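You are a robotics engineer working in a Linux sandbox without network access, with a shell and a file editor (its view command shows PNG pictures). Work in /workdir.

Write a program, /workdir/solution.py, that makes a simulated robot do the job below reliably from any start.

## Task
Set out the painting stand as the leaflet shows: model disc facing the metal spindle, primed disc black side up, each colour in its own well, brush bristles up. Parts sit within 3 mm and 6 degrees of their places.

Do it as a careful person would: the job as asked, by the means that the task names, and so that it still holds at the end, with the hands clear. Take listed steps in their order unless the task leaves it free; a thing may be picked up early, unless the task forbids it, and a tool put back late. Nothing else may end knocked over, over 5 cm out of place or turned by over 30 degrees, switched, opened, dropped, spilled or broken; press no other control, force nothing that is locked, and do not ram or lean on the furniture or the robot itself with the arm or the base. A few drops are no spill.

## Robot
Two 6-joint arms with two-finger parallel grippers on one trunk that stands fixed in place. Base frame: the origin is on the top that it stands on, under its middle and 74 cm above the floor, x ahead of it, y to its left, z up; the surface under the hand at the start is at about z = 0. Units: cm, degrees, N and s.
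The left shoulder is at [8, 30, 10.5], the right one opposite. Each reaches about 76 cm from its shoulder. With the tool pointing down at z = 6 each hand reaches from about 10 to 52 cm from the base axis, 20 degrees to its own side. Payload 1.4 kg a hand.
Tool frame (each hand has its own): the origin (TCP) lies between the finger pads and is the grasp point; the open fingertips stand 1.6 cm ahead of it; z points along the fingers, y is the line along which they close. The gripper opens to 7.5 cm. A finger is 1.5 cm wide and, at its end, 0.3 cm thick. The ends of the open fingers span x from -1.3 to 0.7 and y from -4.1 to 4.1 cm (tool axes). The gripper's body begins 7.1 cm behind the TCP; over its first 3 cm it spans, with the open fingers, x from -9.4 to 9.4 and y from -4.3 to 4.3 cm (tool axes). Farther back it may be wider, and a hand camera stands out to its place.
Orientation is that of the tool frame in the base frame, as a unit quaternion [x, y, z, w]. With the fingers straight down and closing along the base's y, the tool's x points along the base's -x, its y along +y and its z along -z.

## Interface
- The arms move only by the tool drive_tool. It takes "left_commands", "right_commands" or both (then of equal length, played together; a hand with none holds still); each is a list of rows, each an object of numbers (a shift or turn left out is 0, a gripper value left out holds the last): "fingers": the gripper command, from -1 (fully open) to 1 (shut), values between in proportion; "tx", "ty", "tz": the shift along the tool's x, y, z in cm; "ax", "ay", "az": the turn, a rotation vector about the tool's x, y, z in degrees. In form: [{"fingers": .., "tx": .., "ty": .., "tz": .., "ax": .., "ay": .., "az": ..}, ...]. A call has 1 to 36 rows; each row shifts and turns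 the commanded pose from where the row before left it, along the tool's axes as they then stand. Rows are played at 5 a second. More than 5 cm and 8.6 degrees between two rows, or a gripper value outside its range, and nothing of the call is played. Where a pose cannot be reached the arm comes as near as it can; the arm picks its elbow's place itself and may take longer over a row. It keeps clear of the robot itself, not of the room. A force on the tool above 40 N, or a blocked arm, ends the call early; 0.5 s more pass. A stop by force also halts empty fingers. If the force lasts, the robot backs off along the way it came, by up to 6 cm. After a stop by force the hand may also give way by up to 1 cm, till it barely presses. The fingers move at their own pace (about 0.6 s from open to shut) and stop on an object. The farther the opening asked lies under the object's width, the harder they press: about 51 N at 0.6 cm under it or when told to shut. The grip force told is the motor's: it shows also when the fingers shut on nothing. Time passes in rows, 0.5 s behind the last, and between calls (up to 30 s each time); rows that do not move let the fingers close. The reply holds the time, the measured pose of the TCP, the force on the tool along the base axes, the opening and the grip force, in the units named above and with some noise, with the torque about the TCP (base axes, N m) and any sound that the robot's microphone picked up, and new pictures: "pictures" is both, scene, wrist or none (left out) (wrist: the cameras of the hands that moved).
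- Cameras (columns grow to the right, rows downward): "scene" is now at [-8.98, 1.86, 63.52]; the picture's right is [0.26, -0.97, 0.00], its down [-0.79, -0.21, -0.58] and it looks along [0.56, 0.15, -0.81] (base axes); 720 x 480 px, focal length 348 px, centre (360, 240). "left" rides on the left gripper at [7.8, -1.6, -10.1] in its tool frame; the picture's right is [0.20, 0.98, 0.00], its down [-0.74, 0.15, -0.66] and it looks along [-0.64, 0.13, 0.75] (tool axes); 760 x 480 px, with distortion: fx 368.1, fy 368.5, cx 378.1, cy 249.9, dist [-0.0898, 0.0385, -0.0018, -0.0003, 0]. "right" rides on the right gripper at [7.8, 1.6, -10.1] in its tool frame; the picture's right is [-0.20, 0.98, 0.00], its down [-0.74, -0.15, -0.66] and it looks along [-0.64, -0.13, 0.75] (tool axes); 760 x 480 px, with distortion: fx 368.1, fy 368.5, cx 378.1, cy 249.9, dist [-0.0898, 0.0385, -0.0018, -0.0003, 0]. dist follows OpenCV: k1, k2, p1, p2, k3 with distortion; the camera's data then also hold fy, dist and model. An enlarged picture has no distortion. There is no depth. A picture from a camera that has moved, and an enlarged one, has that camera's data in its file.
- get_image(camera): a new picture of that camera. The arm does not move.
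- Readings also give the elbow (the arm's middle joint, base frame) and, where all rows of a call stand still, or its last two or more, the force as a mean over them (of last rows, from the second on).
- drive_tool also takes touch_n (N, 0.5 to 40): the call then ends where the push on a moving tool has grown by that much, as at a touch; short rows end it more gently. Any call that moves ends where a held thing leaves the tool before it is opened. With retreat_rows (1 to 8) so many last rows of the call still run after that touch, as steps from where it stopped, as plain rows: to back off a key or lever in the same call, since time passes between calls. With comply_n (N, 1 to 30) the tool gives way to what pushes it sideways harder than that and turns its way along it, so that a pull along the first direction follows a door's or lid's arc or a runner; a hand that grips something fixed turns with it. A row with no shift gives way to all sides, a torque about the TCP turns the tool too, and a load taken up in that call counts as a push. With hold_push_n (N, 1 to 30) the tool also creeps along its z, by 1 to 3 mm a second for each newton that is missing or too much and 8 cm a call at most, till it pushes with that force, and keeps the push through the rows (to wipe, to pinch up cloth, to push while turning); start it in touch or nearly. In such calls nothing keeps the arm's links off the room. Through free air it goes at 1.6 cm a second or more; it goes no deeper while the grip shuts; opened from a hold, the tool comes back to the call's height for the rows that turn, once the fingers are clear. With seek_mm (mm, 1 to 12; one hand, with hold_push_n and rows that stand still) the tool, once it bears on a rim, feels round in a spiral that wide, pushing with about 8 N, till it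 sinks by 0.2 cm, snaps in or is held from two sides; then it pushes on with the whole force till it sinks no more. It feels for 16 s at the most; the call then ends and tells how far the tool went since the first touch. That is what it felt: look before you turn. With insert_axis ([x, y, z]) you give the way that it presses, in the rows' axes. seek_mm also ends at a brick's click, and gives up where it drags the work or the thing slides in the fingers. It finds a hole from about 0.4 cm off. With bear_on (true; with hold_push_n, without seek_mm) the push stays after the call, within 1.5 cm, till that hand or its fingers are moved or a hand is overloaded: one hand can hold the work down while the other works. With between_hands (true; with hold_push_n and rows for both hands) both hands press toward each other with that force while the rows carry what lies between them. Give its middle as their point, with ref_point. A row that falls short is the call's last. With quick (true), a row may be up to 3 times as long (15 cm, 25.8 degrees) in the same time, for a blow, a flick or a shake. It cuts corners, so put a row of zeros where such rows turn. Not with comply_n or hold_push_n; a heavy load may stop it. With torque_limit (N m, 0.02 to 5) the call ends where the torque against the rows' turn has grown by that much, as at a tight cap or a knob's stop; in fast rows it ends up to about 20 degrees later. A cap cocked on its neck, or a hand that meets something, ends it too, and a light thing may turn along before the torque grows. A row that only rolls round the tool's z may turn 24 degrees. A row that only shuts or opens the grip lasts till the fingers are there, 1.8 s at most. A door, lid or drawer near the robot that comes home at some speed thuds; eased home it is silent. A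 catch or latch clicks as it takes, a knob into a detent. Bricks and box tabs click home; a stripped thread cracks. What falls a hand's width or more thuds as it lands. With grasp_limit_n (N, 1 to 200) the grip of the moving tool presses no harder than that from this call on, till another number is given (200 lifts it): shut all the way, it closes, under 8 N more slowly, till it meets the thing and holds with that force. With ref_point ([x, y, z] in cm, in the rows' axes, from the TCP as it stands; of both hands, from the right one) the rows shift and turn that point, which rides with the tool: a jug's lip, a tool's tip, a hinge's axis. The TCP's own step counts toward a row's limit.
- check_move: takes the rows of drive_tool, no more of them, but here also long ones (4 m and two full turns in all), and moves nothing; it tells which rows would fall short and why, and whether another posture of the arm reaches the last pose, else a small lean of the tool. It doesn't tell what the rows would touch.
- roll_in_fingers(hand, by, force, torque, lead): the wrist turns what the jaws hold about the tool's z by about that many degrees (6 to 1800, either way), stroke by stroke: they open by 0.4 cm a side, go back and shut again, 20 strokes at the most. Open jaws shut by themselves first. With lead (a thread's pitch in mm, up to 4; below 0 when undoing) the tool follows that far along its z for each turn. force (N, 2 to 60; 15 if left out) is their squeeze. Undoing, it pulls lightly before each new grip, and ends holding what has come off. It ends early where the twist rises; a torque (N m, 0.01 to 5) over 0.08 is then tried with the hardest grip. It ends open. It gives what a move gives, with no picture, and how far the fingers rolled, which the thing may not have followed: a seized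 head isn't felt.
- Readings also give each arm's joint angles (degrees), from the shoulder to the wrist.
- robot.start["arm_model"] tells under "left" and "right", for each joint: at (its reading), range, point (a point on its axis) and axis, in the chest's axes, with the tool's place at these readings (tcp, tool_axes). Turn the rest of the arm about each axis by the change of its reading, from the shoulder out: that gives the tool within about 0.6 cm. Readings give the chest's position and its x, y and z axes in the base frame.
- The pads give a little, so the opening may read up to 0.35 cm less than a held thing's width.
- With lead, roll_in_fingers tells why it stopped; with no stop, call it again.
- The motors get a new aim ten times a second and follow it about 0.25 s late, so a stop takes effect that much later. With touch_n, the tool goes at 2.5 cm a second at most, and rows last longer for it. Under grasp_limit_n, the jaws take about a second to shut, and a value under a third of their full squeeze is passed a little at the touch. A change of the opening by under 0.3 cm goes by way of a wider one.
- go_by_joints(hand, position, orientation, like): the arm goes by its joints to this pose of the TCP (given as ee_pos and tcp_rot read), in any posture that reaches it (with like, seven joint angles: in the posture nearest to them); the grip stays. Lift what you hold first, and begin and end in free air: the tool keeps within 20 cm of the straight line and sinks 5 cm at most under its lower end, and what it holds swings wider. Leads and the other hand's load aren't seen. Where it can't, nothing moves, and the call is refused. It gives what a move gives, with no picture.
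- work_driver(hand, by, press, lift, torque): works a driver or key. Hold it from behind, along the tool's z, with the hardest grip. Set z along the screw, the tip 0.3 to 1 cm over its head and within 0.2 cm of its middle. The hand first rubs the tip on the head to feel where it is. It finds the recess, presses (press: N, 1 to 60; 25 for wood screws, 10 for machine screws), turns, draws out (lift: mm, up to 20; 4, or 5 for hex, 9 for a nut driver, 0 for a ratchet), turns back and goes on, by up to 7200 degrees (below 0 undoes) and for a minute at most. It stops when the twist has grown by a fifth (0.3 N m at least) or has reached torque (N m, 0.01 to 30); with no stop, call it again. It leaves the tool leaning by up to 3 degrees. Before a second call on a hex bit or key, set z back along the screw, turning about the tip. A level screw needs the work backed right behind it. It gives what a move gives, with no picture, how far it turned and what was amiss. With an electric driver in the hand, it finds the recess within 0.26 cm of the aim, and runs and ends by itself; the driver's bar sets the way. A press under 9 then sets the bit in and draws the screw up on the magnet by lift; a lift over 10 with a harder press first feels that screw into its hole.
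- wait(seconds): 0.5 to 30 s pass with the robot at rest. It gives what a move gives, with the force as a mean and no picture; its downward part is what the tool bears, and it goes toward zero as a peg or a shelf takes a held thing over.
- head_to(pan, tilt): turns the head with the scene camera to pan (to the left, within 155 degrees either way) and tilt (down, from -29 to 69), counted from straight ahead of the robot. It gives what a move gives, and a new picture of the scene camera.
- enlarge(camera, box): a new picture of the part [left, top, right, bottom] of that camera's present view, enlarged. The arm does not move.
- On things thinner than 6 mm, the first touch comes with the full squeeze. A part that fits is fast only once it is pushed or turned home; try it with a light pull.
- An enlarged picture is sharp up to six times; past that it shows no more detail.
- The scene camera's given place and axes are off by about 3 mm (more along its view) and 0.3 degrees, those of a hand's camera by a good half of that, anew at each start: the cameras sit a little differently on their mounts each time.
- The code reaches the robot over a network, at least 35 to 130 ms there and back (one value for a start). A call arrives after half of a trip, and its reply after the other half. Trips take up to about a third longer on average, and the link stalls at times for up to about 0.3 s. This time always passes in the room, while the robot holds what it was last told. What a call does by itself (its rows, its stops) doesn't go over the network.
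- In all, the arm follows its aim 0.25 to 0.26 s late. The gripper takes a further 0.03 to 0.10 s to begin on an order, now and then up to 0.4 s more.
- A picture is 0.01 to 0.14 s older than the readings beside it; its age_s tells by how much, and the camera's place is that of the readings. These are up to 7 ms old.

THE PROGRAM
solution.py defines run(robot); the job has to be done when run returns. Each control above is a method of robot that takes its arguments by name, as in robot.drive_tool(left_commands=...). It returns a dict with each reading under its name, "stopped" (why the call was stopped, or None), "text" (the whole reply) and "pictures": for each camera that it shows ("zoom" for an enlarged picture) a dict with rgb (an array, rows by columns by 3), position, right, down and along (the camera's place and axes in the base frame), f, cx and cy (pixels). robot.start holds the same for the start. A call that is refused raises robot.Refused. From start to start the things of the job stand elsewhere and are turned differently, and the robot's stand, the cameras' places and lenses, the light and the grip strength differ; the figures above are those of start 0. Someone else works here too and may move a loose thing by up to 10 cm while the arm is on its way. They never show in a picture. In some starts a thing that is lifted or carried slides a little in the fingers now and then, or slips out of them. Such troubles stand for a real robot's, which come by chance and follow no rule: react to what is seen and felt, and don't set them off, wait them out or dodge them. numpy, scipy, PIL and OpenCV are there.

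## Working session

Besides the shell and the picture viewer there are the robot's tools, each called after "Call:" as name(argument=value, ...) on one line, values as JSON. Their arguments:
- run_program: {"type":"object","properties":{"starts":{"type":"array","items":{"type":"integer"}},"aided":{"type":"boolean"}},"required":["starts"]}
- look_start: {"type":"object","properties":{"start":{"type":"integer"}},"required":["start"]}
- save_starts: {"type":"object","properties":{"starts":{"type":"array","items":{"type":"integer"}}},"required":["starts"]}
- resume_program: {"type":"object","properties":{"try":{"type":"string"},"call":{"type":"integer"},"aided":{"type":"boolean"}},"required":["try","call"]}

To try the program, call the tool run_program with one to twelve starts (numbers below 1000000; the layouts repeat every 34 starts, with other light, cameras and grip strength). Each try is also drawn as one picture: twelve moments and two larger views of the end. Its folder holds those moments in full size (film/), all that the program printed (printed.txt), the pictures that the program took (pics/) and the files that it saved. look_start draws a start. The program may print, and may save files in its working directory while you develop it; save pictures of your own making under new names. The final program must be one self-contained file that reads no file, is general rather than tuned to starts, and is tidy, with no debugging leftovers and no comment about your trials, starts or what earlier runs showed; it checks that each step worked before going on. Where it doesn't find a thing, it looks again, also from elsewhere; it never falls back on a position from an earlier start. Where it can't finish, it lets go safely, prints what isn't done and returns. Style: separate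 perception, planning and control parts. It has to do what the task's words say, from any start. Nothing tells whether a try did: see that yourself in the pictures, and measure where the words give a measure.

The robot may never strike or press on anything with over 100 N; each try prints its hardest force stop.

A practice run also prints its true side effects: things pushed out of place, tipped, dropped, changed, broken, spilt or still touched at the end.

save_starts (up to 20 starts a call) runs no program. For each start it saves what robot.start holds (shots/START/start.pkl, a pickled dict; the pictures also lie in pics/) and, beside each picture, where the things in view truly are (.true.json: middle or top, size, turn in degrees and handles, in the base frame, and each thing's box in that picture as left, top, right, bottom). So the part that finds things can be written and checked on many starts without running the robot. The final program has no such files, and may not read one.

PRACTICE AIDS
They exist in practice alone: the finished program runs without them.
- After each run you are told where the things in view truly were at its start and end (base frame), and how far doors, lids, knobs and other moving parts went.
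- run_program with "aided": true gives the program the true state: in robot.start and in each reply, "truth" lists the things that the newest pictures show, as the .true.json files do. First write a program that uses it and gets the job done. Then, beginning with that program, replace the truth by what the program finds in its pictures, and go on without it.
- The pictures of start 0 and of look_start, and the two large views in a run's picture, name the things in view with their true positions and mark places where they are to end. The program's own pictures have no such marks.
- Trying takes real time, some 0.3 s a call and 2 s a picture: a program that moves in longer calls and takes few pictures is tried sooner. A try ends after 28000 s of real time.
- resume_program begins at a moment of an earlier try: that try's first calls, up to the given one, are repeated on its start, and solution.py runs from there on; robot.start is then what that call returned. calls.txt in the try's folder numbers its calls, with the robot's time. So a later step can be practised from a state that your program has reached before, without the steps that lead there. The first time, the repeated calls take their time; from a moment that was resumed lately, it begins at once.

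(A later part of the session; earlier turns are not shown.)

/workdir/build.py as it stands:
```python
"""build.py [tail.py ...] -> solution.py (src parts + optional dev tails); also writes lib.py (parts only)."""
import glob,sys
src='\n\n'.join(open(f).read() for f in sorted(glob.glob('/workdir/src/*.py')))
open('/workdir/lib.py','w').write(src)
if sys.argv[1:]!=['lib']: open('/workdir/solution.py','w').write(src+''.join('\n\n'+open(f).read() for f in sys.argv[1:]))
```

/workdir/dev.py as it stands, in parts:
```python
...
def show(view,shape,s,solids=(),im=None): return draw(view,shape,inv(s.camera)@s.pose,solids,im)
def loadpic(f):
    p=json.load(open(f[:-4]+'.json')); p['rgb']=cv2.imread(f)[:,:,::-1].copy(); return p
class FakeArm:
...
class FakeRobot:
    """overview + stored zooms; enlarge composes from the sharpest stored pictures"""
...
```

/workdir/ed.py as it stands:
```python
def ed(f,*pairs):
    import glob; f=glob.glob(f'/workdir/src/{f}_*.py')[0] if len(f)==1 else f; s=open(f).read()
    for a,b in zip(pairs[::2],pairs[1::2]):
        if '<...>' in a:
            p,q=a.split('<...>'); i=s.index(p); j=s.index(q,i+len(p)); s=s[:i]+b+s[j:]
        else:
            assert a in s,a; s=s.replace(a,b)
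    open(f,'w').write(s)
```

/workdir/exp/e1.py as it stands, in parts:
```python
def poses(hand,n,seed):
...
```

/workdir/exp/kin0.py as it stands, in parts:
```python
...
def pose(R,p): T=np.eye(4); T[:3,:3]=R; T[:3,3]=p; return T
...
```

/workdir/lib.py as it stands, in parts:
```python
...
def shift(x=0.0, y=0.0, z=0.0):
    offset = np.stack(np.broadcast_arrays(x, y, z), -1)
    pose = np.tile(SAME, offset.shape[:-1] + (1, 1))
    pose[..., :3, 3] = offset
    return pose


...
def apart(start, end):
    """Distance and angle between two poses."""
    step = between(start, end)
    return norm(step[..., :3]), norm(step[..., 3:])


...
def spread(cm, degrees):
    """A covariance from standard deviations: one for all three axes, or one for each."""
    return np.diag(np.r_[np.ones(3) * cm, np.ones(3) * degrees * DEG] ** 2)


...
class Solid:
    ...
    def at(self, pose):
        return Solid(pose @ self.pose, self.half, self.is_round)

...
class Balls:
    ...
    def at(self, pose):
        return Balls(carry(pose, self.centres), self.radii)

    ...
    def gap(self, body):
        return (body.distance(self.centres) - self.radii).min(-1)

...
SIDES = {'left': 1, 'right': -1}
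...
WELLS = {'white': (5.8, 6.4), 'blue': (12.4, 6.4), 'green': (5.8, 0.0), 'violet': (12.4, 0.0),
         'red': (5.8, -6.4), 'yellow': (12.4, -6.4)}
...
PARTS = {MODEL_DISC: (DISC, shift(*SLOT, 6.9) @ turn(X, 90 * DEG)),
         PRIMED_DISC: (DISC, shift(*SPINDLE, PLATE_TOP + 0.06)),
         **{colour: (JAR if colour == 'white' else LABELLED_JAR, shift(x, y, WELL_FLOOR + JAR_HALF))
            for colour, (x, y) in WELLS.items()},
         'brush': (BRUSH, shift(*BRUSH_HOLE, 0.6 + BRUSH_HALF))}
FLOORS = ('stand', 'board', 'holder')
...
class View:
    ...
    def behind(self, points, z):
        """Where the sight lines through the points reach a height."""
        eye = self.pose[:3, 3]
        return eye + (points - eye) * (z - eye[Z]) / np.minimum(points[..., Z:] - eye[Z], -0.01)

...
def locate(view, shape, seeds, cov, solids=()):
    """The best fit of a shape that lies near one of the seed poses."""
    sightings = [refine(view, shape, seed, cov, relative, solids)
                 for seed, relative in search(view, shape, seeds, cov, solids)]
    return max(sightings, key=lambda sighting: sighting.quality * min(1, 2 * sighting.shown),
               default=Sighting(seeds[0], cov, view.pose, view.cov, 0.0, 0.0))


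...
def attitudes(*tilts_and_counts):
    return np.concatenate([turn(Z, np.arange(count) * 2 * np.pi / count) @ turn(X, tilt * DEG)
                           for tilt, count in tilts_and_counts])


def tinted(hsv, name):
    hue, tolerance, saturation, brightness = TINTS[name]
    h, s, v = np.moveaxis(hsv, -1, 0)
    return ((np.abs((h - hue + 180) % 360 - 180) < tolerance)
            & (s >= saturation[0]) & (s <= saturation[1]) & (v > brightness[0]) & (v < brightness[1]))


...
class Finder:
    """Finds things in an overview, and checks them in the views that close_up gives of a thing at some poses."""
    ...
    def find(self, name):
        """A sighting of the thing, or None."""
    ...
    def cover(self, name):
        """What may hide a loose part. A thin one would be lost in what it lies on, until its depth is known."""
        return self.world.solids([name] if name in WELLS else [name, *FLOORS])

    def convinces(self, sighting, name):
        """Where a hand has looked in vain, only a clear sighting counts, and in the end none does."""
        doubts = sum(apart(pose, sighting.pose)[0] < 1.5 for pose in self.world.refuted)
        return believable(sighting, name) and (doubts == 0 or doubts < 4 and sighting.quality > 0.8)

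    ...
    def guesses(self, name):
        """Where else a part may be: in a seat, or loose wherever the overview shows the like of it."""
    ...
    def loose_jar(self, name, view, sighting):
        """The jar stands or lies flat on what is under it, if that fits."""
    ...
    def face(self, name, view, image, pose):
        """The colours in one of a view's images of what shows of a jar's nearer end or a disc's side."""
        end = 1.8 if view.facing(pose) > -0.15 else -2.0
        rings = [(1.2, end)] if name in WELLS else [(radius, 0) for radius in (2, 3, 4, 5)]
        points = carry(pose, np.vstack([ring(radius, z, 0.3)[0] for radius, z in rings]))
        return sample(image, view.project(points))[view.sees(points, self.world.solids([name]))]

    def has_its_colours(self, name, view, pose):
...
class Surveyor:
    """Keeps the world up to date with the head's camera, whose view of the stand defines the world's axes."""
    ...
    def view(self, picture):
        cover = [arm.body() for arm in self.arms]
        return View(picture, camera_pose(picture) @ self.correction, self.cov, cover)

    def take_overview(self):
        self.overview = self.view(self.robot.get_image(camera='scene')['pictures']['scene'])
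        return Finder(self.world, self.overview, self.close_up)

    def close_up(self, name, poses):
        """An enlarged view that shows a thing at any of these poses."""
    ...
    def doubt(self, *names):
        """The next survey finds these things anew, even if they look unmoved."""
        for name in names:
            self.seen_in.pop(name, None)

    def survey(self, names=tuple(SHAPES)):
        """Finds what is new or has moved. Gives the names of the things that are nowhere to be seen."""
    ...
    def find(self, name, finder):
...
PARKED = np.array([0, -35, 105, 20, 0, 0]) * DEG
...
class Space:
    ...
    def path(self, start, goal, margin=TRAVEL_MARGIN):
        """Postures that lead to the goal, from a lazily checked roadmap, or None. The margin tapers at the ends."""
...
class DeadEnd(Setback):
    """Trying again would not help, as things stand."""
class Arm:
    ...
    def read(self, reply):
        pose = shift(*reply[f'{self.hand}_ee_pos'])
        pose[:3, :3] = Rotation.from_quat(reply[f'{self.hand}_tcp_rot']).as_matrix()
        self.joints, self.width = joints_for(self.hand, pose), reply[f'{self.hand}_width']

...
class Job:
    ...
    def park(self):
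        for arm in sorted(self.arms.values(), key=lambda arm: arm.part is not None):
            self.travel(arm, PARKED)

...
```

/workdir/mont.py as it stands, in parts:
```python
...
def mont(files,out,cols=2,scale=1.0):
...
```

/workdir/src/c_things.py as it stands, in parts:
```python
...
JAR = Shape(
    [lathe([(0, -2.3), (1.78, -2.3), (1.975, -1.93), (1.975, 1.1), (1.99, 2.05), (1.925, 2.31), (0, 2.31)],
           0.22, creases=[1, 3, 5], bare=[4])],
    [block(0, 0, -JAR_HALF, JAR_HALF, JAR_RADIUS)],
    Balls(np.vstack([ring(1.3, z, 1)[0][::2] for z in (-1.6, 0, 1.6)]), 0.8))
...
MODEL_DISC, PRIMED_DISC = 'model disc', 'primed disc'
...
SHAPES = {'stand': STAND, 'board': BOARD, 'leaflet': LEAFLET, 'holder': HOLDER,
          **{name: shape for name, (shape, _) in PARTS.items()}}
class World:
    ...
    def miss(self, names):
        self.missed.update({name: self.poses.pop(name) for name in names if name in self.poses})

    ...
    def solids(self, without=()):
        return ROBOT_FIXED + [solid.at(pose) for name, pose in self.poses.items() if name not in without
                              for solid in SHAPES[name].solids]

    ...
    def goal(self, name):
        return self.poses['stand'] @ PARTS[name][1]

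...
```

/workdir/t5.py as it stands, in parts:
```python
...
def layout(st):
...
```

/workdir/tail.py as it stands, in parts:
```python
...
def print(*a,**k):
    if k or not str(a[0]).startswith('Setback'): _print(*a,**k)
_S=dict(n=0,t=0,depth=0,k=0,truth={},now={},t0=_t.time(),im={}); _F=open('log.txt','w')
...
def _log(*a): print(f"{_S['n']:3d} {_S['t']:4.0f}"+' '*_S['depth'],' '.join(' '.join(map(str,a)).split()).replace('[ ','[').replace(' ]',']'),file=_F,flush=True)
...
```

View /workdir/v/m292.png

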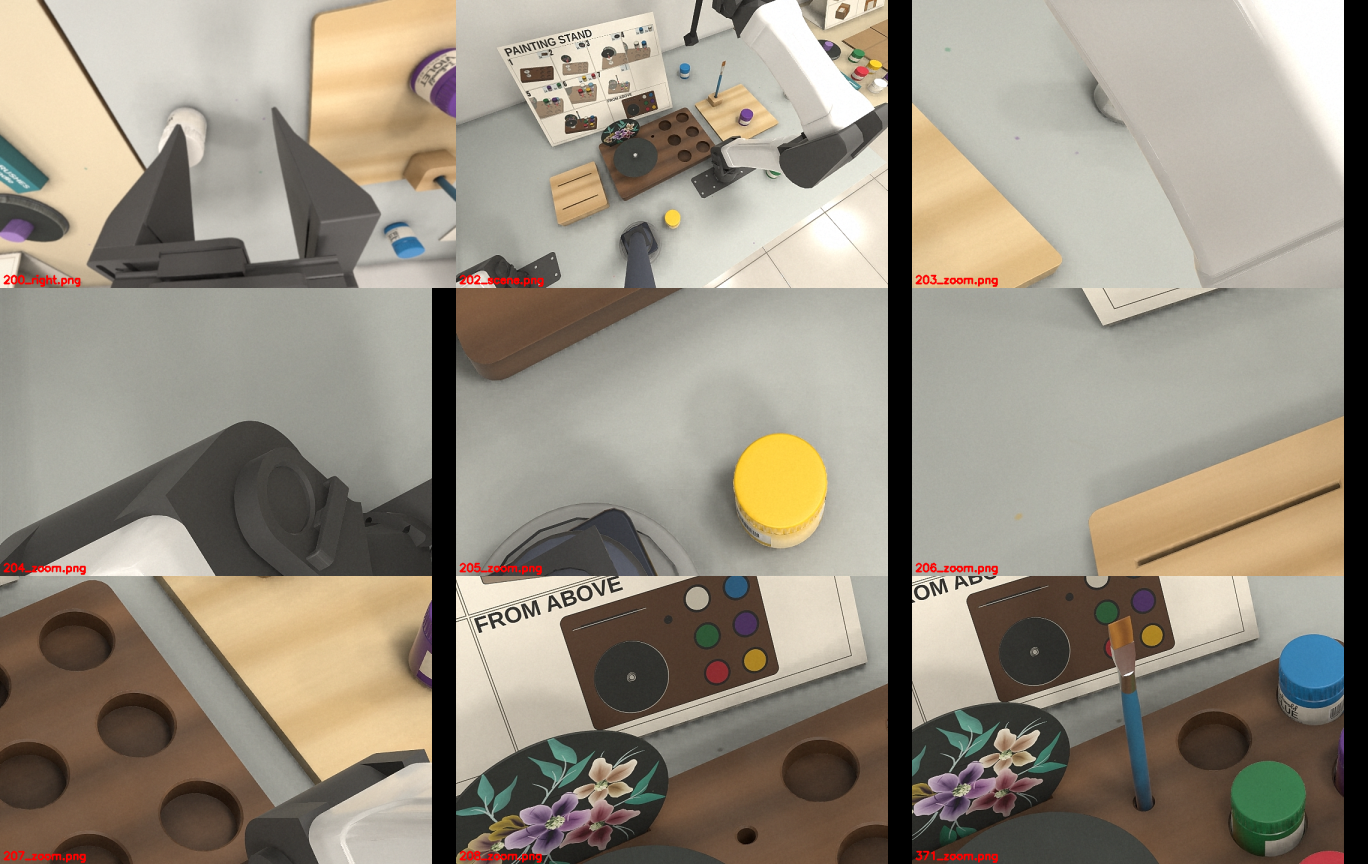

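```bash
cd /workdir && export OMP_NUM_THREADS=1; cat > a45.py <<'EOF'
from t5 import *
P='runs/027_start292/pics/'
W=layout(20)
for n in (MODEL_DISC,PRIMED_DISC): W.poses[n]=W.goal(n)
W.miss(['white'])
zs=[loadpic(P+f'{k}_zoom.png') for k in range(203,209)]
R=FakeRobot(loadpic(P+'202_scene.png'),zs)
S=Surveyor(R,W,[FakeArm(h,PARKED) for h in SIDES]); S.cov=spread(.1,.1)
F=S.take_overview(); name='white'; ims=[]
for seeds,cov in F.guesses(name):
    v=F.close_up(name,seeds); s=locate(v,SHAPES[name],seeds,cov,F.cover(name))
    print(seeds[0][:3,3],'q %.2f shown %.2f'%(s.quality,s.shown),end=' ')
    if min(s.quality,s.shown)>=.45:
        s=F.loose_jar(name,v,s); print('->',s.pose[:3,3],s.pose[:3,2],'q %.2f shown %.2f'%(s.quality,s.shown),F.convinces(s,name),F.has_its_colours(name,v,s.pose),
          'gap %.2f'%min(JAR.balls.at(s.pose).gap(x) for x in W.solids([name])),end='')
    print(); ims.append(show(v,SHAPES[name],s,F.cover(name)))
mont(ims,'v/a45.png',4,.5)
EOF
python3 a45.py
```

```text
[17.97 37.75  2.25] q 0.06 shown 0.64 
[ 5.81 -6.85  2.25] q 0.22 shown 0.95 
[ 21.22 -32.79   2.25] q 0.38 shown 0.73 
[32.57 12.61  2.25] q 0.34 shown 1.00 
```

```bash
cd /workdir && export OMP_NUM_THREADS=1; cat > a45.py <<'EOF'
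from t5 import *
P='runs/027_start292/pics/'
W=layout(20)
for n in (MODEL_DISC,PRIMED_DISC): W.poses[n]=W.goal(n)
W.miss(['white'])
zs=[loadpic(P+f'{k}_zoom.png') for k in range(204,209)]
R=FakeRobot(loadpic(P+'202_scene.png'),zs)
S=Surveyor(R,W,[FakeArm(h,PARKED) for h in SIDES]); S.cov=spread(.05,.05)
F=S.take_overview(); name='white'; ims=[]
z=zs[-1]; v=S.view(z); d=v.pose[:3,:3]@np.r_[(360-z['cx'])/z['f'],(240-z['cy'])/z['f'],1]
m=v.behind(v.pose[:3,3]+50*d,2.25); print(m)
rng=np.random.default_rng(1)
for k in range(8):
    seeds=shift(*m+np.r_[rng.normal(size=2)*.3,0])@attitudes((0,2),(18,5),(90,10))
    s=locate(v,SHAPES[name],seeds,spread(.5,(9,9,0)),F.cover(name))
    print('q %.2f shown %.2f'%(s.quality,s.shown),end=' ')
    if min(s.quality,s.shown)>=.45:
        s=F.loose_jar(name,v,s); print('->',s.pose[:3,3],s.pose[:3,2],'q %.2f shown %.2f'%(s.quality,s.shown),F.convinces(s,name),F.has_its_colours(name,v,s.pose),
          'gap %.2f'%min(JAR.balls.at(s.pose).gap(x) for x in W.solids([name])),end='')
    print(); ims.append(show(v,SHAPES[name],s,F.cover(name)))
mont(ims,'v/a45.png',4,.5)
EOF
python3 a45.py; cat tail.py
```

```text
[ 36.46 -16.63   2.25]
q 0.51 shown 0.98 -> [ 38.12 -15.67   3.57] [-0.07  0.23  0.97] q 0.59 shown 0.97 False True gap -1.03
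q 0.36 shown 0.97 
q 0.54 shown 0.92 -> [ 38.31 -15.7    3.37] [-0.08  0.22  0.97] q 0.62 shown 0.91 False True gap -1.19
q 0.48 shown 0.98 -> [ 38.12 -15.67   3.57] [-0.08  0.23  0.97] q 0.59 shown 0.97 False True gap -1.03
q 0.54 shown 0.90 -> [ 38.3  -15.71   3.36] [-0.07  0.23  0.97] q 0.60 shown 0.93 False True gap -1.18
q 0.42 shown 0.95 
q 0.39 shown 0.72 
q 0.47 shown 0.99 -> [ 38.1  -15.69   3.59] [-0.07  0.24  0.97] q 0.58 shown 0.98 False True gap -1.01
import time as _t, pickle as _pk, traceback as _tb
np.set_printoptions(precision=2,suppress=True,linewidth=200)
_print=print
def print(*a,**k):
    if k or not str(a[0]).startswith('Setback'): _print(*a,**k)
_S=dict(n=0,t=0,depth=0,k=0,truth={},now={},t0=_t.time(),im={}); _F=open('log.txt','w')
_N={'painting stand':'stand','model flower disc':MODEL_DISC,'primed black disc':PRIMED_DISC,'blue flat brush':'brush',**{c+' paint jar':c for c in WELLS}}
def _log(*a): print(f"{_S['n']:3d} {_S['t']:4.0f}"+' '*_S['depth'],' '.join(' '.join(map(str,a)).split()).replace('[ ','[').replace(' ]',']'),file=_F,flush=True)
class _Robot:
    def __init__(s,r): s.r=r; s.start=r.start; s.Refused=r.Refused
    def __getattr__(s,m):
        def f(**k):
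            if _t.time()-_S['t0']>2400: raise SystemError('dev time cap')
            try: r=getattr(s.r,m)(**k)
            except s.Refused as e: _log('REPLY refused',m,e); raise
            _S['n']+=1; _S['t']=r.get('t',_S['t']); _S['last']=r
            x=[l for l in r.get('text','').split('\n') if not l.startswith(('left_','right_','chest','head','truth','t:','left joints','right joints'))]
            if x and m in('drive_tool','go_by_joints'): _log('REPLY',m,x)
            for t in r.get('truth') or []:
                n=_N.get(t['name'],t['name']); o=_S['truth'].get(n); c=_S['now'][n]=np.r_[t['centre'],t['tilt']/20]
                _S.setdefault('yaw',{})[n]=t['yaw']; held=any(a.part==n for a in _S['job'].arms.values())
                if o is not None and norm(o-c)>.15 and not held: _log('truth',n,t['centre'],t['yaw'],t['tilt'])
                if o is None or norm(o-c)>.15: _S['truth'][n]=c
            return r
        return f
def _err(a):
    w=_S['job'].world.poses
    if a.part in _S['now'] and 'stand' in w: return ['TRUE-est',_S['now'][a.part][:3]-a.part_pose[:3,3]-(_S['now']['stand'][:3]-w['stand'][:3,3])*[1,1,0],'tilt %.0f/%.0f'%(_S['now'][a.part][3]*20,np.arccos(a.part_pose[2,2])/DEG)]
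    return []
def _wrap(cls,name,before=None,after=None):
    o=getattr(cls,name)
    def f(*a,**k):
        if before: _log(name,*before(*a,**k))
        _S['depth']+=1
        try: r=o(*a,**k)
        except Setback as e:
            if not hasattr(e,'told'): e.told=1; _log('SETBACK',e)
            raise
        finally: _S['depth']-=1
        if after: _log(name,'->',*after(r,*a,**k))
        return r
    setattr(cls,name,f)
def _hn(h): return next((k for k in('CRAMPED_JAR','UPTURNED_JAR','WEDGED_JAR','FLAT_DISC','FLAT_BRUSH') if globals()[k] is h),'')
def _tw(a,b): return between(a,b)/np.repeat([1,DEG],3)
def _stop(r,*a,**k): return [f'{r.cost:.1f}',r.hand,'' if r.pose is None else r.pose[:3,3],'handover'*(r.partner is not None)]
def _snap(s):
    _pk.dump(('snap',_S['n'],dict(poses=s.world.poses,missed=s.world.missed,room=vars(s.world.room),avoid=s.avoid,arms={h:{**{k:v for k,v in vars(a).items() if k not in('robot','calibration','handling')},'hname':_hn(a.handling),'cal':vars(a.calibration)} for h,a in s.arms.items()})),_L); return ''
_wrap(Job,'step_toward_place'); _wrap(Job,'travel'); _wrap(Job,'prepare',lambda s:[_S.update(job=s) or ''])
_wrap(Job,'pick_up',lambda s,n:[n,f"======== real {_t.time()-_S['t0']:.0f} rss {_mem()}",_snap(s)]); _wrap(Job,'calibrate',None,lambda r,s,a:[a.hand,(a.calibration.values/a.calibration.SIZES).round(1)])
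_wrap(Job,'straighten',lambda s,n:[n,'========',_snap(s)]); _wrap(Job,'carry_on',lambda s,a:[_snap(s)]); _wrap(Job,'lay_aside',lambda s,a:[])
_ot=Job.thread
def _thr(a,p):
    r=_ot(a,p); _log('THREAD',int(np.argmin([norm((m@p-r)[:3,3]) for m in AIMS]))); return r
Job.thread=staticmethod(_thr)
_wrap(Job,'grip',lambda s,n,h,st,*b:[st.hand,_hn(h),round(st.hold[2,1]/DEG)],lambda r,s,n,h,st,*b:['width',s.arms[st.hand].width]); _wrap(Job,'put_down',lambda s,a,b:_stop(b)); _wrap(Job,'hand_over',lambda s,a,b:_stop(b))
_wrap(Job,'measure_hold',lambda s,a,*b:[_S.update(h=a.hold) or '',a.width],lambda r,s,a,*b:['slid',_tw(SAME,inv(a.hold)@_S['h']),'drift',(a.tool-inv(a.drift)@a.tool)[:3,3]]+_err(a))
_wrap(Router,'first_stop',None,_stop); _wrap(Surveyor,'survey',None,lambda r,s,*a,**k:['missing',r])
_wrap(Surveyor,'find',None,lambda r,s,n,*a:[n]+([s.world.poses[n][:3,3],s.world.poses[n][:3,2]]+(['off',(inv(s.world.goal(n))@s.world.poses[n])[:3,3]] if n in PARTS and 'stand' in s.world.poses and apart(s.world.goal(n),s.world.poses[n])[0]<3 else []) if n in s.world.poses else [None]))
_wrap(Arm,'follow',None,lambda r,a,p:[a.hand,len(p),np.degrees(a.joints).round().astype(int),'lag',(tool_pose(a.hand,a.joints)-tool_pose(a.hand,p[-1]))[:3,3],a.width])
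_wrap(Arm,'glide',None,lambda r,a,t,*b:[t[:3,3],'err',(a.tool-t)[:3,3],f'{apart(a.tool,t)[1]/DEG:.1f}',a.width]+_err(a)); _wrap(Arm,'release',lambda a:[]); _wrap(Job,'look_by_hand',lambda s,n,p:[n,p])
_oloc=locate
def locate(view,shape,seeds,cov,solids=()):
    r=_oloc(view,shape,seeds,cov,solids); n=[k for k,v in SHAPES.items() if v is shape][0]; _S['k']+=1
    _log(f"loc{_S['k']} {dict(blue='jar').get(n,n).split()[-1]} {'hand' if view.distortion is not None else 'head'} q {r.quality:.2f} sh {r.shown:.2f} obj %.2f %.1f cam %.2f %.1f"%tuple(np.r_[apart(seeds[0],r.pose),apart(view.pose,r.camera)]/[1,DEG,1,DEG]))
    key=hash(view.rgb[::7,::7].tobytes())
    if key not in _S['im']: _S['im'][key]=1; _pk.dump(('im',key,cv2.imencode('.jpg',view.rgb[:,:,::-1],[1,93,cv2.IMWRITE_JPEG_SAMPLING_FACTOR,cv2.IMWRITE_JPEG_SAMPLING_FACTOR_444])[1]),_L)
    _pk.dump(('loc',_S['k'],dict(im=key,pic=dict(f=view.focal[0],fy=view.focal[1],cx=view.centre[0]+.5,cy=view.centre[1]+.5,dist=view.distortion),pose=view.pose,cov=view.cov,cover=[vars(b) for b in view.cover],seeds=np.array(seeds),prior=cov,solids=[vars(b) for b in solids],shape=n,result=tuple(r))),_L); _L.flush()
    return r
_L=open('locs.pkl','wb'); _orun=run
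def run(robot):
    try: _orun(_Robot(robot))
    except Exception: _log('CRASH',_tb.format_exc()); raise
    if 'stand' in _S['now']:
        T=inv(shift(*_S['now']['stand'][:2])@turn(Z,_S['yaw']['stand']*DEG))
        _log('FINAL',*[f"{n[:3]} {norm(carry(T,_S['now'][n][None,:3])[0]-PARTS[n][1][:3,3]):.2f}/{_S['now'][n][3]*20:.0f}" for n in PARTS if n in _S['now']],'spin',_S['yaw'].get('brush',0)-_S['yaw']['stand'])
    _log('END real',round(_t.time()-_S['t0']),'cpu',round(_t.process_time()),'rss',_mem())
```

View /workdir/v/a45.png

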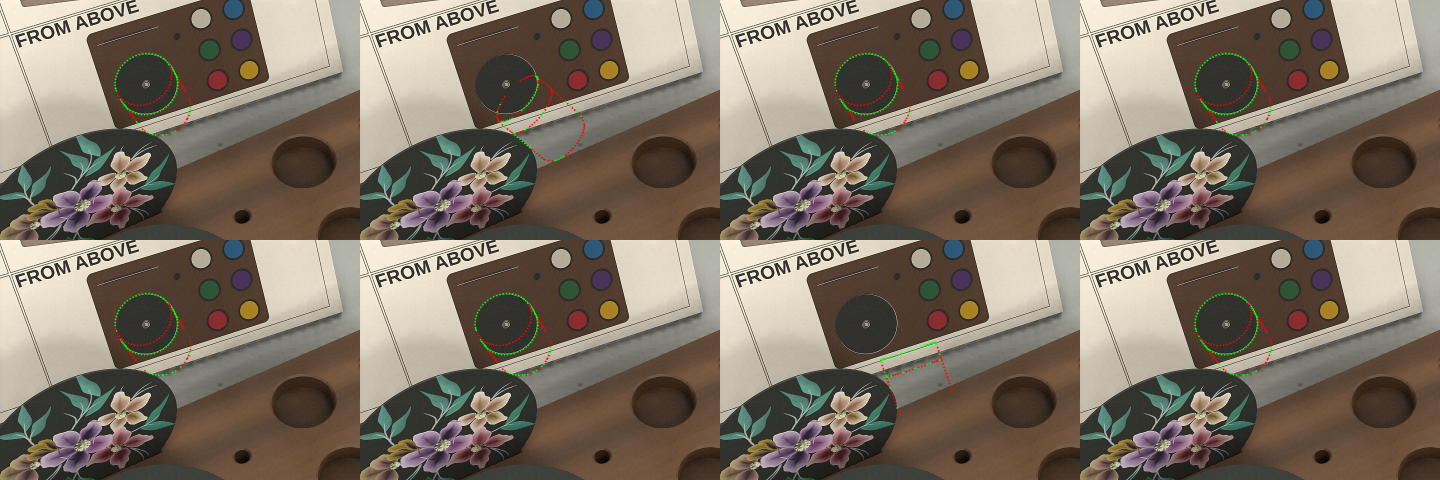

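```bash
cd /workdir && export OMP_NUM_THREADS=1 && cat > /tmp/e.py <<'EOF'
import sys; sys.path.insert(0,'/workdir')
from ed import ed
ed('e',
'''         'yellow': (47, 12, (0.58, 1), (0.45, 2)), 'holder': (34, 12, (0.23, 0.6), (0.3, 2))}
''',
'''         'yellow': (47, 12, (0.58, 1), (0.45, 2)), 'white': (0, 360, (0, 0.2), (0.35, 2)),
         'holder': (34, 12, (0.23, 0.6), (0.3, 2))}
''',
"np.sum(hsv[:, 1] < 0.2 if name == 'white' else tinted(hsv, name))", "np.sum(tinted(hsv, name))",
'''        """Where a hand has looked in vain, only a clear sighting counts, and in the end none does."""
        doubts = sum(apart(pose, sighting.pose)[0] < 1.5 for pose in self.world.refuted)
''',
'''        """Where it was refuted, or inside another thing, only a clear sighting counts; in the end none does."""
        doubts = self.world.doubts(sighting.pose) + (name in WELLS and self.world.overlaps(name, sighting.pose))
''')
ed('c',
'''    Refuted poses are those at which a hand has looked in vain."""''',
'''    Refuted poses are those at which a hand has looked in vain, or at which no hand gets."""''',
'''    def goal(self, name):
''',
'''    def doubts(self, pose):
        return sum(apart(refuted, pose)[0] < 1.5 for refuted in self.refuted)

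    def overlaps(self, name, pose):
        part = SHAPES[name].balls.at(pose)
        return min(part.gap(solid) for solid in self.solids([name, *FLOORS])) < -0.6

    def goal(self, name):
''')
ed('h',
'''        if stop.cost == np.inf:
            raise DeadEnd(f'no hand can bring the {name} to its place')
''',
'''        if stop.cost == np.inf:
            pose = self.world.poses[name]
            trouble = DeadEnd if self.world.doubts(pose) else Setback
            self.world.refuted.append(pose)
            self.surveyor.doubt(name)
            raise trouble(f'no hand can bring the {name} to its place')
''')
EOF
python3 /tmp/e.py && cat > fp.py <<'EOF'
def _sweep(job,tag):
    job.park(); job.surveyor.survey(); F=job.surveyor.take_overview(); oc,oh=Finder.convinces,Finder.has_its_colours
    def conv(s,sg,n): _S['sg']=sg; return sg.quality>.55
    def col(s,n,view,pose):
        sg=_S['sg']; w=job.world.poses.get(n); d=99 if w is None else apart(w,pose)[0]
        hsv=s.face(n,s.overview,s.overview.hsv,pose) if n!='brush' else []
        _log('CAND',tag,n.replace(' ','_'),'d %.1f q %.2f sh %.2f conv %d col %d over %d loc %d'%(d,sg.quality,sg.shown,oc(s,sg,n),oh(s,n,view,pose),job.world.overlaps(n,pose),_S['k']),pose[:3,3],pose[2,2].round(2),np.median(hsv,0) if len(hsv) else '')
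        return False
    Finder.convinces,Finder.has_its_colours=conv,col
    try:
        for n in PARTS:
            if n!=PRIMED_DISC or tag=='white': F.find(n)
    finally: Finder.convinces,Finder.has_its_colours=oc,oh
_ob=Job.bring; _done=set()
def _bring(s,n):
    if n in(MODEL_DISC,'white','red') and n not in _done: _done.add(n); _sweep(s,n.split()[0])
    _ob(s,n)
Job.bring=_bring
EOF
sed -i 's/>2400/>4200/' tail.py; python3 build.py tail.py fp.py && python3 -c "
import ast;ast.parse(open('solution.py').read());import lib;print('ok')" && python3 a45.py | tail -3; awk 'length>120' lib.py | wc -l; python3 t5.py 20
```

```text
ok
q 0.42 shown 0.95 
q 0.39 shown 0.72 
q 0.47 shown 0.99 -> [ 38.1  -15.69   3.59] [-0.07  0.24  0.97] q 0.58 shown 0.98 False False gap -1.01
0
20 mo 2R pr 5L wh 2R bl 3R gr 3R vi 2R re 2R ye 6cR br 2R 14s
```

Call:
run_program(starts=[292,291,293,295,286,275,282,319], aided=true)

```text
start 292: the program ran to its end; ended at 665 s after 477 calls; force stops 0; side effects: none; picture: runs/028_start292/film.png
truly, at the start (base frame, cm): painting stand middle [22.3, -16.0, 4.9], turned -90.0 degrees; model flower disc middle [24.3, 9.4, 7.0], turned -94.0 degrees; primed black disc middle [17.3, 9.9, 7.0], turned -94.0 degrees; white paint jar middle [15.9, -64.6, 2.3], turned -38.0 degrees; blue paint jar middle [47.9, -40.6, 2.3], turned -30.0 degrees; green paint jar middle [-0.8, -42.8, 2.3], turned -83.0 degrees; violet paint jar middle [18.3, -46.5, 3.2], turned -34.0 degrees; red paint jar middle [0.2, -52.1, 2.3], turned 144.0 degrees; yellow paint jar middle [1.4, -9.7, 2.3], turned 85.0 degrees; blue flat brush middle [30.4, -42.9, 9.9], turned -90.0 degrees; paint jar board middle [22.6, -46.5, 1.8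], turned -90.0 degrees; twin disc holder middle [20.6, 9.6, 1.6], turned -94.0 degrees; painting stand leaflet middle [47.5, -8.8, 13.3], turned -96.0 degrees; brush box middle [17.0, -92.3, 1.0], turned 1.0 degrees
truly, at the end (base frame, cm): painting stand middle [22.3, -16.0, 4.9], turned -90.0 degrees; model flower disc middle [29.7, -7.7, 6.9], turned -90.0 degrees; primed black disc middle [19.5, -8.2, 8.6], turned -15.0 degrees; white paint jar middle [28.7, -21.8, 3.7], turned -38.0 degrees; blue paint jar middle [28.6, -28.4, 3.7], turned -180.0 degrees; green paint jar middle [22.2, -21.8, 3.7], turned 6.0 degrees; violet paint jar middle [22.3, -28.4, 3.7], turned 11.0 degrees; red paint jar middle [16.0, -21.8, 3.7], turned -147.0 degrees; yellow paint jar middle [15.9, -28.5, 3.7], turned -151.0 degrees; blue flat brush middle [26.8, -16.4, 9.4], turned 93.0 degrees; painting stand leaflet middle [47.5, -8.8, 13.3], turned -96.0 degrees
The stand is set out.

start 291: the program ran to its end; ended at 636 s after 441 calls; force stops 0; side effects: none; picture: runs/028_start291/film.png
truly, at the start (base frame, cm): painting stand middle [24.2, -14.0, 4.9], turned -88.0 degrees; model flower disc middle [34.6, 13.6, 7.0], turned -85.0 degrees; primed black disc middle [27.7, 13.0, 7.0], turned -85.0 degrees; white paint jar middle [50.5, -42.8, 2.3], turned 9.0 degrees; blue paint jar middle [27.5, -61.8, 2.3], turned -84.0 degrees; green paint jar middle [32.4, -42.9, 3.2], turned 10.0 degrees; violet paint jar middle [37.7, -56.2, 3.2], turned 55.0 degrees; red paint jar middle [17.2, -36.0, 2.3], turned -152.0 degrees; yellow paint jar middle [18.5, -60.1, 2.3], turned -139.0 degrees; blue flat brush middle [40.4, -42.9, 9.9],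 turned -90.0 degrees; twin disc holder middle [30.9, 13.2, 1.6], turned -85.0 degrees; paint jar board middle [32.6, -46.5, 1.8], turned -90.0 degrees; brush box middle [27.0, -92.3, 1.0], turned 1.0 degrees; red tub middle [24.6, -99.7, 1.8], turned -87.0 degrees
truly, at the end (base frame, cm): painting stand middle [24.2, -14.0, 4.9], turned -88.0 degrees; model flower disc middle [31.3, -5.5, 6.9], turned -89.0 degrees; primed black disc middle [21.2, -6.3, 8.6], turned -29.0 degrees; white paint jar middle [30.8, -19.6, 3.7], turned 61.0 degrees; blue paint jar middle [30.9, -26.1, 3.7], turned -47.0 degrees; green paint jar middle [24.3, -19.7, 3.7], turned 147.0 degrees; violet paint jar middle [24.5, -26.3, 3.7], turned 81.0 degrees; red paint jar middle [17.9, -19.9, 3.7], turned -76.0 degrees; yellow paint jar middle [18.1, -26.6, 3.7], turned -122.0 degrees; blue flat brush middle [28.6, -14.2, 9.4], turned 92.0 degrees; painting stand leaflet middle [56.1, -12.7, 13.3], turned -91.0 degrees; twin disc holder middle [30.9, 13.2, 1.6], turned -85.0 degrees; paint jar board middle [32.6, -46.5, 1.8], turned -90.0 degrees
The stand is set out.

start 293: the program ran to its end; ended at 659 s after 468 calls; force stops 0; side effects: none; picture: runs/028_start293/film.png
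truly, at the start (base frame, cm): painting stand middle [32.3, -16.0, 4.9], turned -90.0 degrees; model flower disc middle [34.3, 10.2, 7.0], turned -85.0 degrees; primed black disc middle [27.4, 9.6, 7.0], turned -85.0 degrees; white paint jar middle [34.8, -37.0, 3.2], turned -55.0 degrees; blue paint jar middle [10.4, -60.4, 2.3], turned 103.0 degrees; green paint jar middle [15.7, -29.1, 2.3], turned -31.0 degrees; violet paint jar middle [31.3, -62.9, 2.3], turned -158.0 degrees; red paint jar middle [16.4, -13.4, 2.3], turned 169.0 degrees; yellow paint jar middle [40.7, -54.0, 3.2], turned -41.0 degrees; blue flat brush middle [40.4, -42.9, 9.9], turned -90.0 degrees; paint jar board middle [32.6, -46.5, 1.8], turned -90.0 degrees; twin disc holder middle [30.6, 9.9, 1.6], turned -85.0 degrees; painting stand leaflet middle [59.5, -6.2, 13.3], turned -86.0 degrees
truly, at the end (base frame, cm): painting stand middle [32.3, -16.0, 4.9], turned -90.0 degrees; model flower disc middle [39.7, -7.7, 6.9], turned -90.0 degrees; primed black disc middle [29.6, -8.2, 8.6], turned -15.0 degrees; white paint jar middle [38.8, -21.8, 3.7], turned 180.0 degrees; blue paint jar middle [38.7, -28.5, 3.7], turned 58.0 degrees; green paint jar middle [32.2, -21.8, 3.7], turned -121.0 degrees; violet paint jar middle [32.3, -28.3, 3.7], turned -123.0 degrees; red paint jar middle [25.9, -21.9, 3.7], turned 34.0 degrees; yellow paint jar middle [25.8, -28.4, 3.7], turned -36.0 degrees; blue flat brush middle [36.8, -16.4, 9.4], turned 90.0 degrees; paint jar board middle [32.6, -46.5, 1.8], turned -90.0 degrees; painting stand leaflet middle [59.5, -6.2, 13.3], turned -86.0 degrees; twin disc holder middle [30.6, 9.9, 1.6], turned -85.0 degrees
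The stand is set out.

start 295: the program ran to its end; ended at 640 s after 463 calls; force stops 0; side effects: none; picture: runs/028_start295/film.png
truly, at the start (base frame, cm): painting stand middle [32.3, -16.0, 4.9], turned -90.0 degrees; model flower disc middle [34.5, 9.9, 7.0], turned -95.0 degrees; primed black disc middle [27.5, 10.5, 7.0], turned -95.0 degrees; white paint jar middle [12.0, -59.8, 2.3], turned 52.0 degrees; blue paint jar middle [17.8, -51.0, 2.3], turned 162.0 degrees; green paint jar middle [44.9, -65.0, 2.3], turned -1.0 degrees; violet paint jar middle [31.6, -50.3, 3.2], turned -117.0 degrees; red paint jar middle [37.0, -36.8, 3.2], turned -146.0 degrees; yellow paint jar middle [40.2, -54.3, 3.2], turned -67.0 degrees; blue flat brush middle [40.4, -42.9, 9.9], turned -90.0 degrees; twin disc holder middle [30.8, 10.2, 1.6], turned -95.0 degrees; paint jar board middle [32.6, -46.5, 1.8], turned -90.0 degrees; brush box middle [27.0, -92.3, 1.0], turned 1.0 degrees; red tub middle [24.6, -99.7, 1.8], turned -87.0 degrees; painting stand leaflet middle [58.0, -9.7, 13.3], turned -103.0 degrees
truly, at the end (base frame, cm): painting stand middle [32.3, -16.0, 4.9], turned -90.0 degrees; model flower disc middle [39.7, -7.7, 6.9], turned -90.0 degrees; primed black disc middle [29.5, -8.2, 8.6], turned 42.0 degrees; white paint jar middle [38.7, -21.9, 3.7], turned 139.0 degrees; blue paint jar middle [38.7, -28.4, 3.7], turned -178.0 degrees; green paint jar middle [32.2, -21.7, 3.7], turned 49.0 degrees; violet paint jar middle [32.3, -28.3, 3.7], turned -82.0 degrees; red paint jar middle [26.0, -21.8, 3.7], turned 170.0 degrees; yellow paint jar middle [25.9, -28.3, 3.7], turned -57.0 degrees; blue flat brush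 middle [36.8, -16.3, 9.4], turned -90.0 degrees; painting stand leaflet middle [58.0, -9.7, 13.3], turned -103.0 degrees; paint jar board middle [32.6, -46.5, 1.8], turned -90.0 degrees
The stand is set out.

start 286: the program ran to its end; ended at 653 s after 468 calls; force stops 0; side effects: none; picture: runs/028_start286/film.png
truly, at the start (base frame, cm): painting stand middle [26.7, -5.1, 4.9], turned -116.0 degrees; model flower disc middle [34.2, 23.3, 7.0], turned -93.0 degrees; primed black disc middle [27.2, 23.7, 7.0], turned -93.0 degrees; white paint jar middle [54.6, -36.0, 2.3], turned -12.0 degrees; blue paint jar middle [43.5, -55.6, 2.3], turned -50.0 degrees; green paint jar middle [31.4, -52.0, 2.3], turned -109.0 degrees; violet paint jar middle [16.9, -47.6, 2.3], turned -99.0 degrees; red paint jar middle [20.2, -31.0, 2.7], turned 51.0 degrees; yellow paint jar middle [25.9, -41.0, 3.2], turned -105.0 degrees; blue flat brush middle [40.8, -32.3, 9.8], turned -91.0 degrees; twin disc holder middle [30.5, 23.5, 1.6], turned -93.0 degrees; paint jar board middle [32.6, -36.5, 1.8], turned -90.0 degrees; painting stand leaflet middle [57.7, 5.0, 13.3], turned -81.0 degrees; brush box middle [27.0, -82.3, 1.0], turned 1.0 degrees; red tub middle [24.6, -89.7, 1.8], turned -87.0 degrees
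truly, at the end (base frame, cm): painting stand middle [26.7, -5.1, 4.9], turned -116.0 degrees; model flower disc middle [37.0, -0.8, 6.9], turned -115.0 degrees; primed black disc middle [27.6, 3.1, 8.6], turned 4.0 degrees; white paint jar middle [29.9, -13.1, 3.7], turned -1.0 degrees; blue paint jar middle [27.1, -19.1, 3.7], turned 14.0 degrees; green paint jar middle [24.1, -10.3, 3.7], turned 0.0 degrees; violet paint jar middle [21.3, -16.3, 3.7], turned 46.0 degrees; red paint jar middle [18.4, -7.5, 3.7], turned -108.0 degrees; yellow paint jar middle [15.5, -13.4, 3.7], turned 10.0 degrees; blue flat brush middle [30.5, -7.4, 9.4], turned -118.0 degrees; twin disc holder middle [30.5, 23.5, 1.6], turned -93.0 degrees; paint jar board middle [32.6, -36.5, 1.8], turned -90.0 degrees
The stand is set out.

start 275: the program ran to its end; ended at 744 s after 512 calls; force stops 0; side effects: none; picture: runs/028_start275/film.png
truly, at the start (base frame, cm): painting stand middle [27.5, -1.7, 4.9], turned -179.0 degrees; model flower disc middle [34.8, 21.1, 7.0], turned -98.0 degrees; primed black disc middle [27.9, 22.1, 7.0], turned -98.0 degrees; white paint jar middle [44.9, -38.4, 2.7], turned 5.0 degrees; blue paint jar middle [58.7, -31.8, 2.3], turned 38.0 degrees; green paint jar middle [42.2, -45.0, 3.2], turned 53.0 degrees; violet paint jar middle [15.3, -45.8, 2.3], turned 171.0 degrees; red paint jar middle [35.4, -21.8, 2.0], turned 176.0 degrees; yellow paint jar middle [35.9, -45.9, 3.2], turned -99.0 degrees; blue flat brush middle [40.4, -32.3, 9.8], turned -92.0 degrees; twin disc holder middle [31.1, 21.6, 1.6], turned -98.0 degrees; paint jar board middle [32.6, -36.5, 1.8], turned -90.0 degrees; brush box middle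 [27.0, -82.3, 1.0], turned 1.0 degrees; painting stand leaflet middle [61.6, 0.1, 13.3], turned -86.0 degrees; red tub middle [24.6, -89.7, 1.8], turned -87.0 degrees
truly, at the end (base frame, cm): painting stand middle [27.5, -1.7, 4.9], turned -179.0 degrees; model flower disc middle [36.0, -9.0, 6.9], turned -179.0 degrees; primed black disc middle [35.2, 1.2, 8.6], turned 15.0 degrees; white paint jar middle [21.8, -8.1, 3.7], turned 46.0 degrees; blue paint jar middle [15.2, -8.1, 3.7], turned 94.0 degrees; green paint jar middle [21.6, -1.8, 3.7], turned 114.0 degrees; violet paint jar middle [15.2, -1.8, 3.7], turned -123.0 degrees; red paint jar middle [21.6, 4.6, 3.7], turned 41.0 degrees; yellow paint jar middle [14.9, 4.6, 3.7], turned 42.0 degrees; blue flat brush middle [27.2, -6.2, 9.4], turned -1.0 degrees; paint jar board middle [32.6, -36.5, 1.8], turned -90.0 degrees; twin disc holder middle [31.2, 21.6, 1.6], turned -98.0 degrees
The stand is set out.

start 282: the program ran to its end; ended at 657 s after 457 calls; force stops 0; side effects: none; picture: runs/028_start282/film.png
truly, at the start (base frame, cm): painting stand middle [32.6, 14.3, 4.9], turned -89.0 degrees; model flower disc middle [34.4, 38.8, 7.0], turned -88.0 degrees; primed black disc middle [27.4, 38.6, 7.0], turned -88.0 degrees; white paint jar middle [16.8, -26.3, 2.3], turned -6.0 degrees; blue paint jar middle [31.8, -11.8, 3.2], turned 80.0 degrees; green paint jar middle [18.6, 4.7, 2.3], turned 88.0 degrees; violet paint jar middle [37.2, -20.8, 3.2], turned -34.0 degrees; red paint jar middle [11.2, -9.6, 2.3], turned 75.0 degrees; yellow paint jar middle [59.0, -15.7, 2.3], turned -169.0 degrees; blue flat brush middle [40.4, -12.9, 9.9], turned -90.0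 degrees; twin disc holder middle [30.6, 38.7, 1.6], turned -88.0 degrees; paint jar board middle [32.6, -16.5, 1.8], turned -90.0 degrees; painting stand leaflet middle [57.3, 21.4, 13.3], turned -82.0 degrees; brush box middle [27.0, -62.3, 1.0], turned 1.0 degrees; red tub middle [24.6, -69.7, 1.8], turned -87.0 degrees
truly, at the end (base frame, cm): painting stand middle [32.6, 14.3, 4.9], turned -89.0 degrees; model flower disc middle [40.0, 22.8, 6.9], turned -90.0 degrees; primed black disc middle [29.6, 22.0, 8.6], turned -45.0 degrees; white paint jar middle [39.0, 8.6, 3.7], turned -25.0 degrees; blue paint jar middle [39.1, 1.9, 3.7], turned -104.0 degrees; green paint jar middle [32.6, 8.5, 3.7], turned 78.0 degrees; violet paint jar middle [32.7, 1.8, 3.7], turned -4.0 degrees; red paint jar middle [26.3, 8.4, 3.7], turned 156.0 degrees; yellow paint jar middle [26.3, 1.9, 3.7], turned -153.0 degrees; blue flat brush middle [37.1, 13.9, 9.4], turned -89.0 degrees; painting stand leaflet middle [57.3, 21.4, 13.3], turned -82.0 degrees; twin disc holder middle [30.6, 38.7, 1.6], turned -88.0 degrees; paint jar board middle [32.6, -16.5, 1.8], turned -90.0 degrees
The stand is set out.

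start 319: the program ran to its end; ended at 858 s after 511 calls; force stops 0; side effects: none; picture: runs/028_start319/film.png
truly, at the start (base frame, cm): painting stand middle [32.5, 26.7, 4.9], turned -93.0 degrees; model flower disc middle [35.5, 52.8, 7.0], turned -92.0 degrees; primed black disc middle [28.5, 53.1, 7.0], turned -92.0 degrees; white paint jar middle [38.8, 6.9, 2.0], turned 0.0 degrees; blue paint jar middle [50.0, -7.2, 2.3], turned 155.0 degrees; green paint jar middle [23.2, 0.8, 3.2], turned -71.0 degrees; violet paint jar middle [10.7, 8.5, 2.3], turned -98.0 degrees; red paint jar middle [4.5, -10.3, 2.3], turned 89.0 degrees; yellow paint jar middle [39.6, -21.2, 2.0], turned -3.0 degrees; blue flat brush middle [40.3, -2.3, 9.9], turned -90.0 degrees; painting stand leaflet middle [61.8, 31.6, 13.3], turned -94.0 degrees; twin disc holder middle [31.7, 53.0, 1.6], turned -92.0 degrees; paint jar board middle [32.5, -5.8, 1.8], turned -90.0 degrees; brush box middle [27.0, -52.3, 1.0], turned 1.0 degrees; red tub middle [24.6, -59.7, 1.8], turned -87.0 degrees
truly, at the end (base frame, cm): painting stand middle [32.5, 26.7, 4.9], turned -93.0 degrees; model flower disc middle [40.4, 34.7, 6.9], turned -93.0 degrees; primed black disc middle [30.2, 34.7, 8.6], turned -79.0 degrees; white paint jar middle [38.5, 20.5, 3.7], turned 159.0 degrees; blue paint jar middle [38.2, 14.0, 3.7], turned -94.0 degrees; green paint jar middle [32.2, 21.0, 3.7], turned -28.0 degrees; violet paint jar middle [31.8, 14.3, 3.7], turned 164.0 degrees; red paint jar middle [25.7, 21.4, 3.7], turned -128.0 degrees; yellow paint jar middle [25.3, 14.7, 3.7], turned 129.0 degrees; blue flat brush middle [36.9, 26.1, 9.4], turned -93.0 degrees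; painting stand leaflet middle [61.8, 31.6, 13.3], turned -94.0 degrees
The stand is set out.
```

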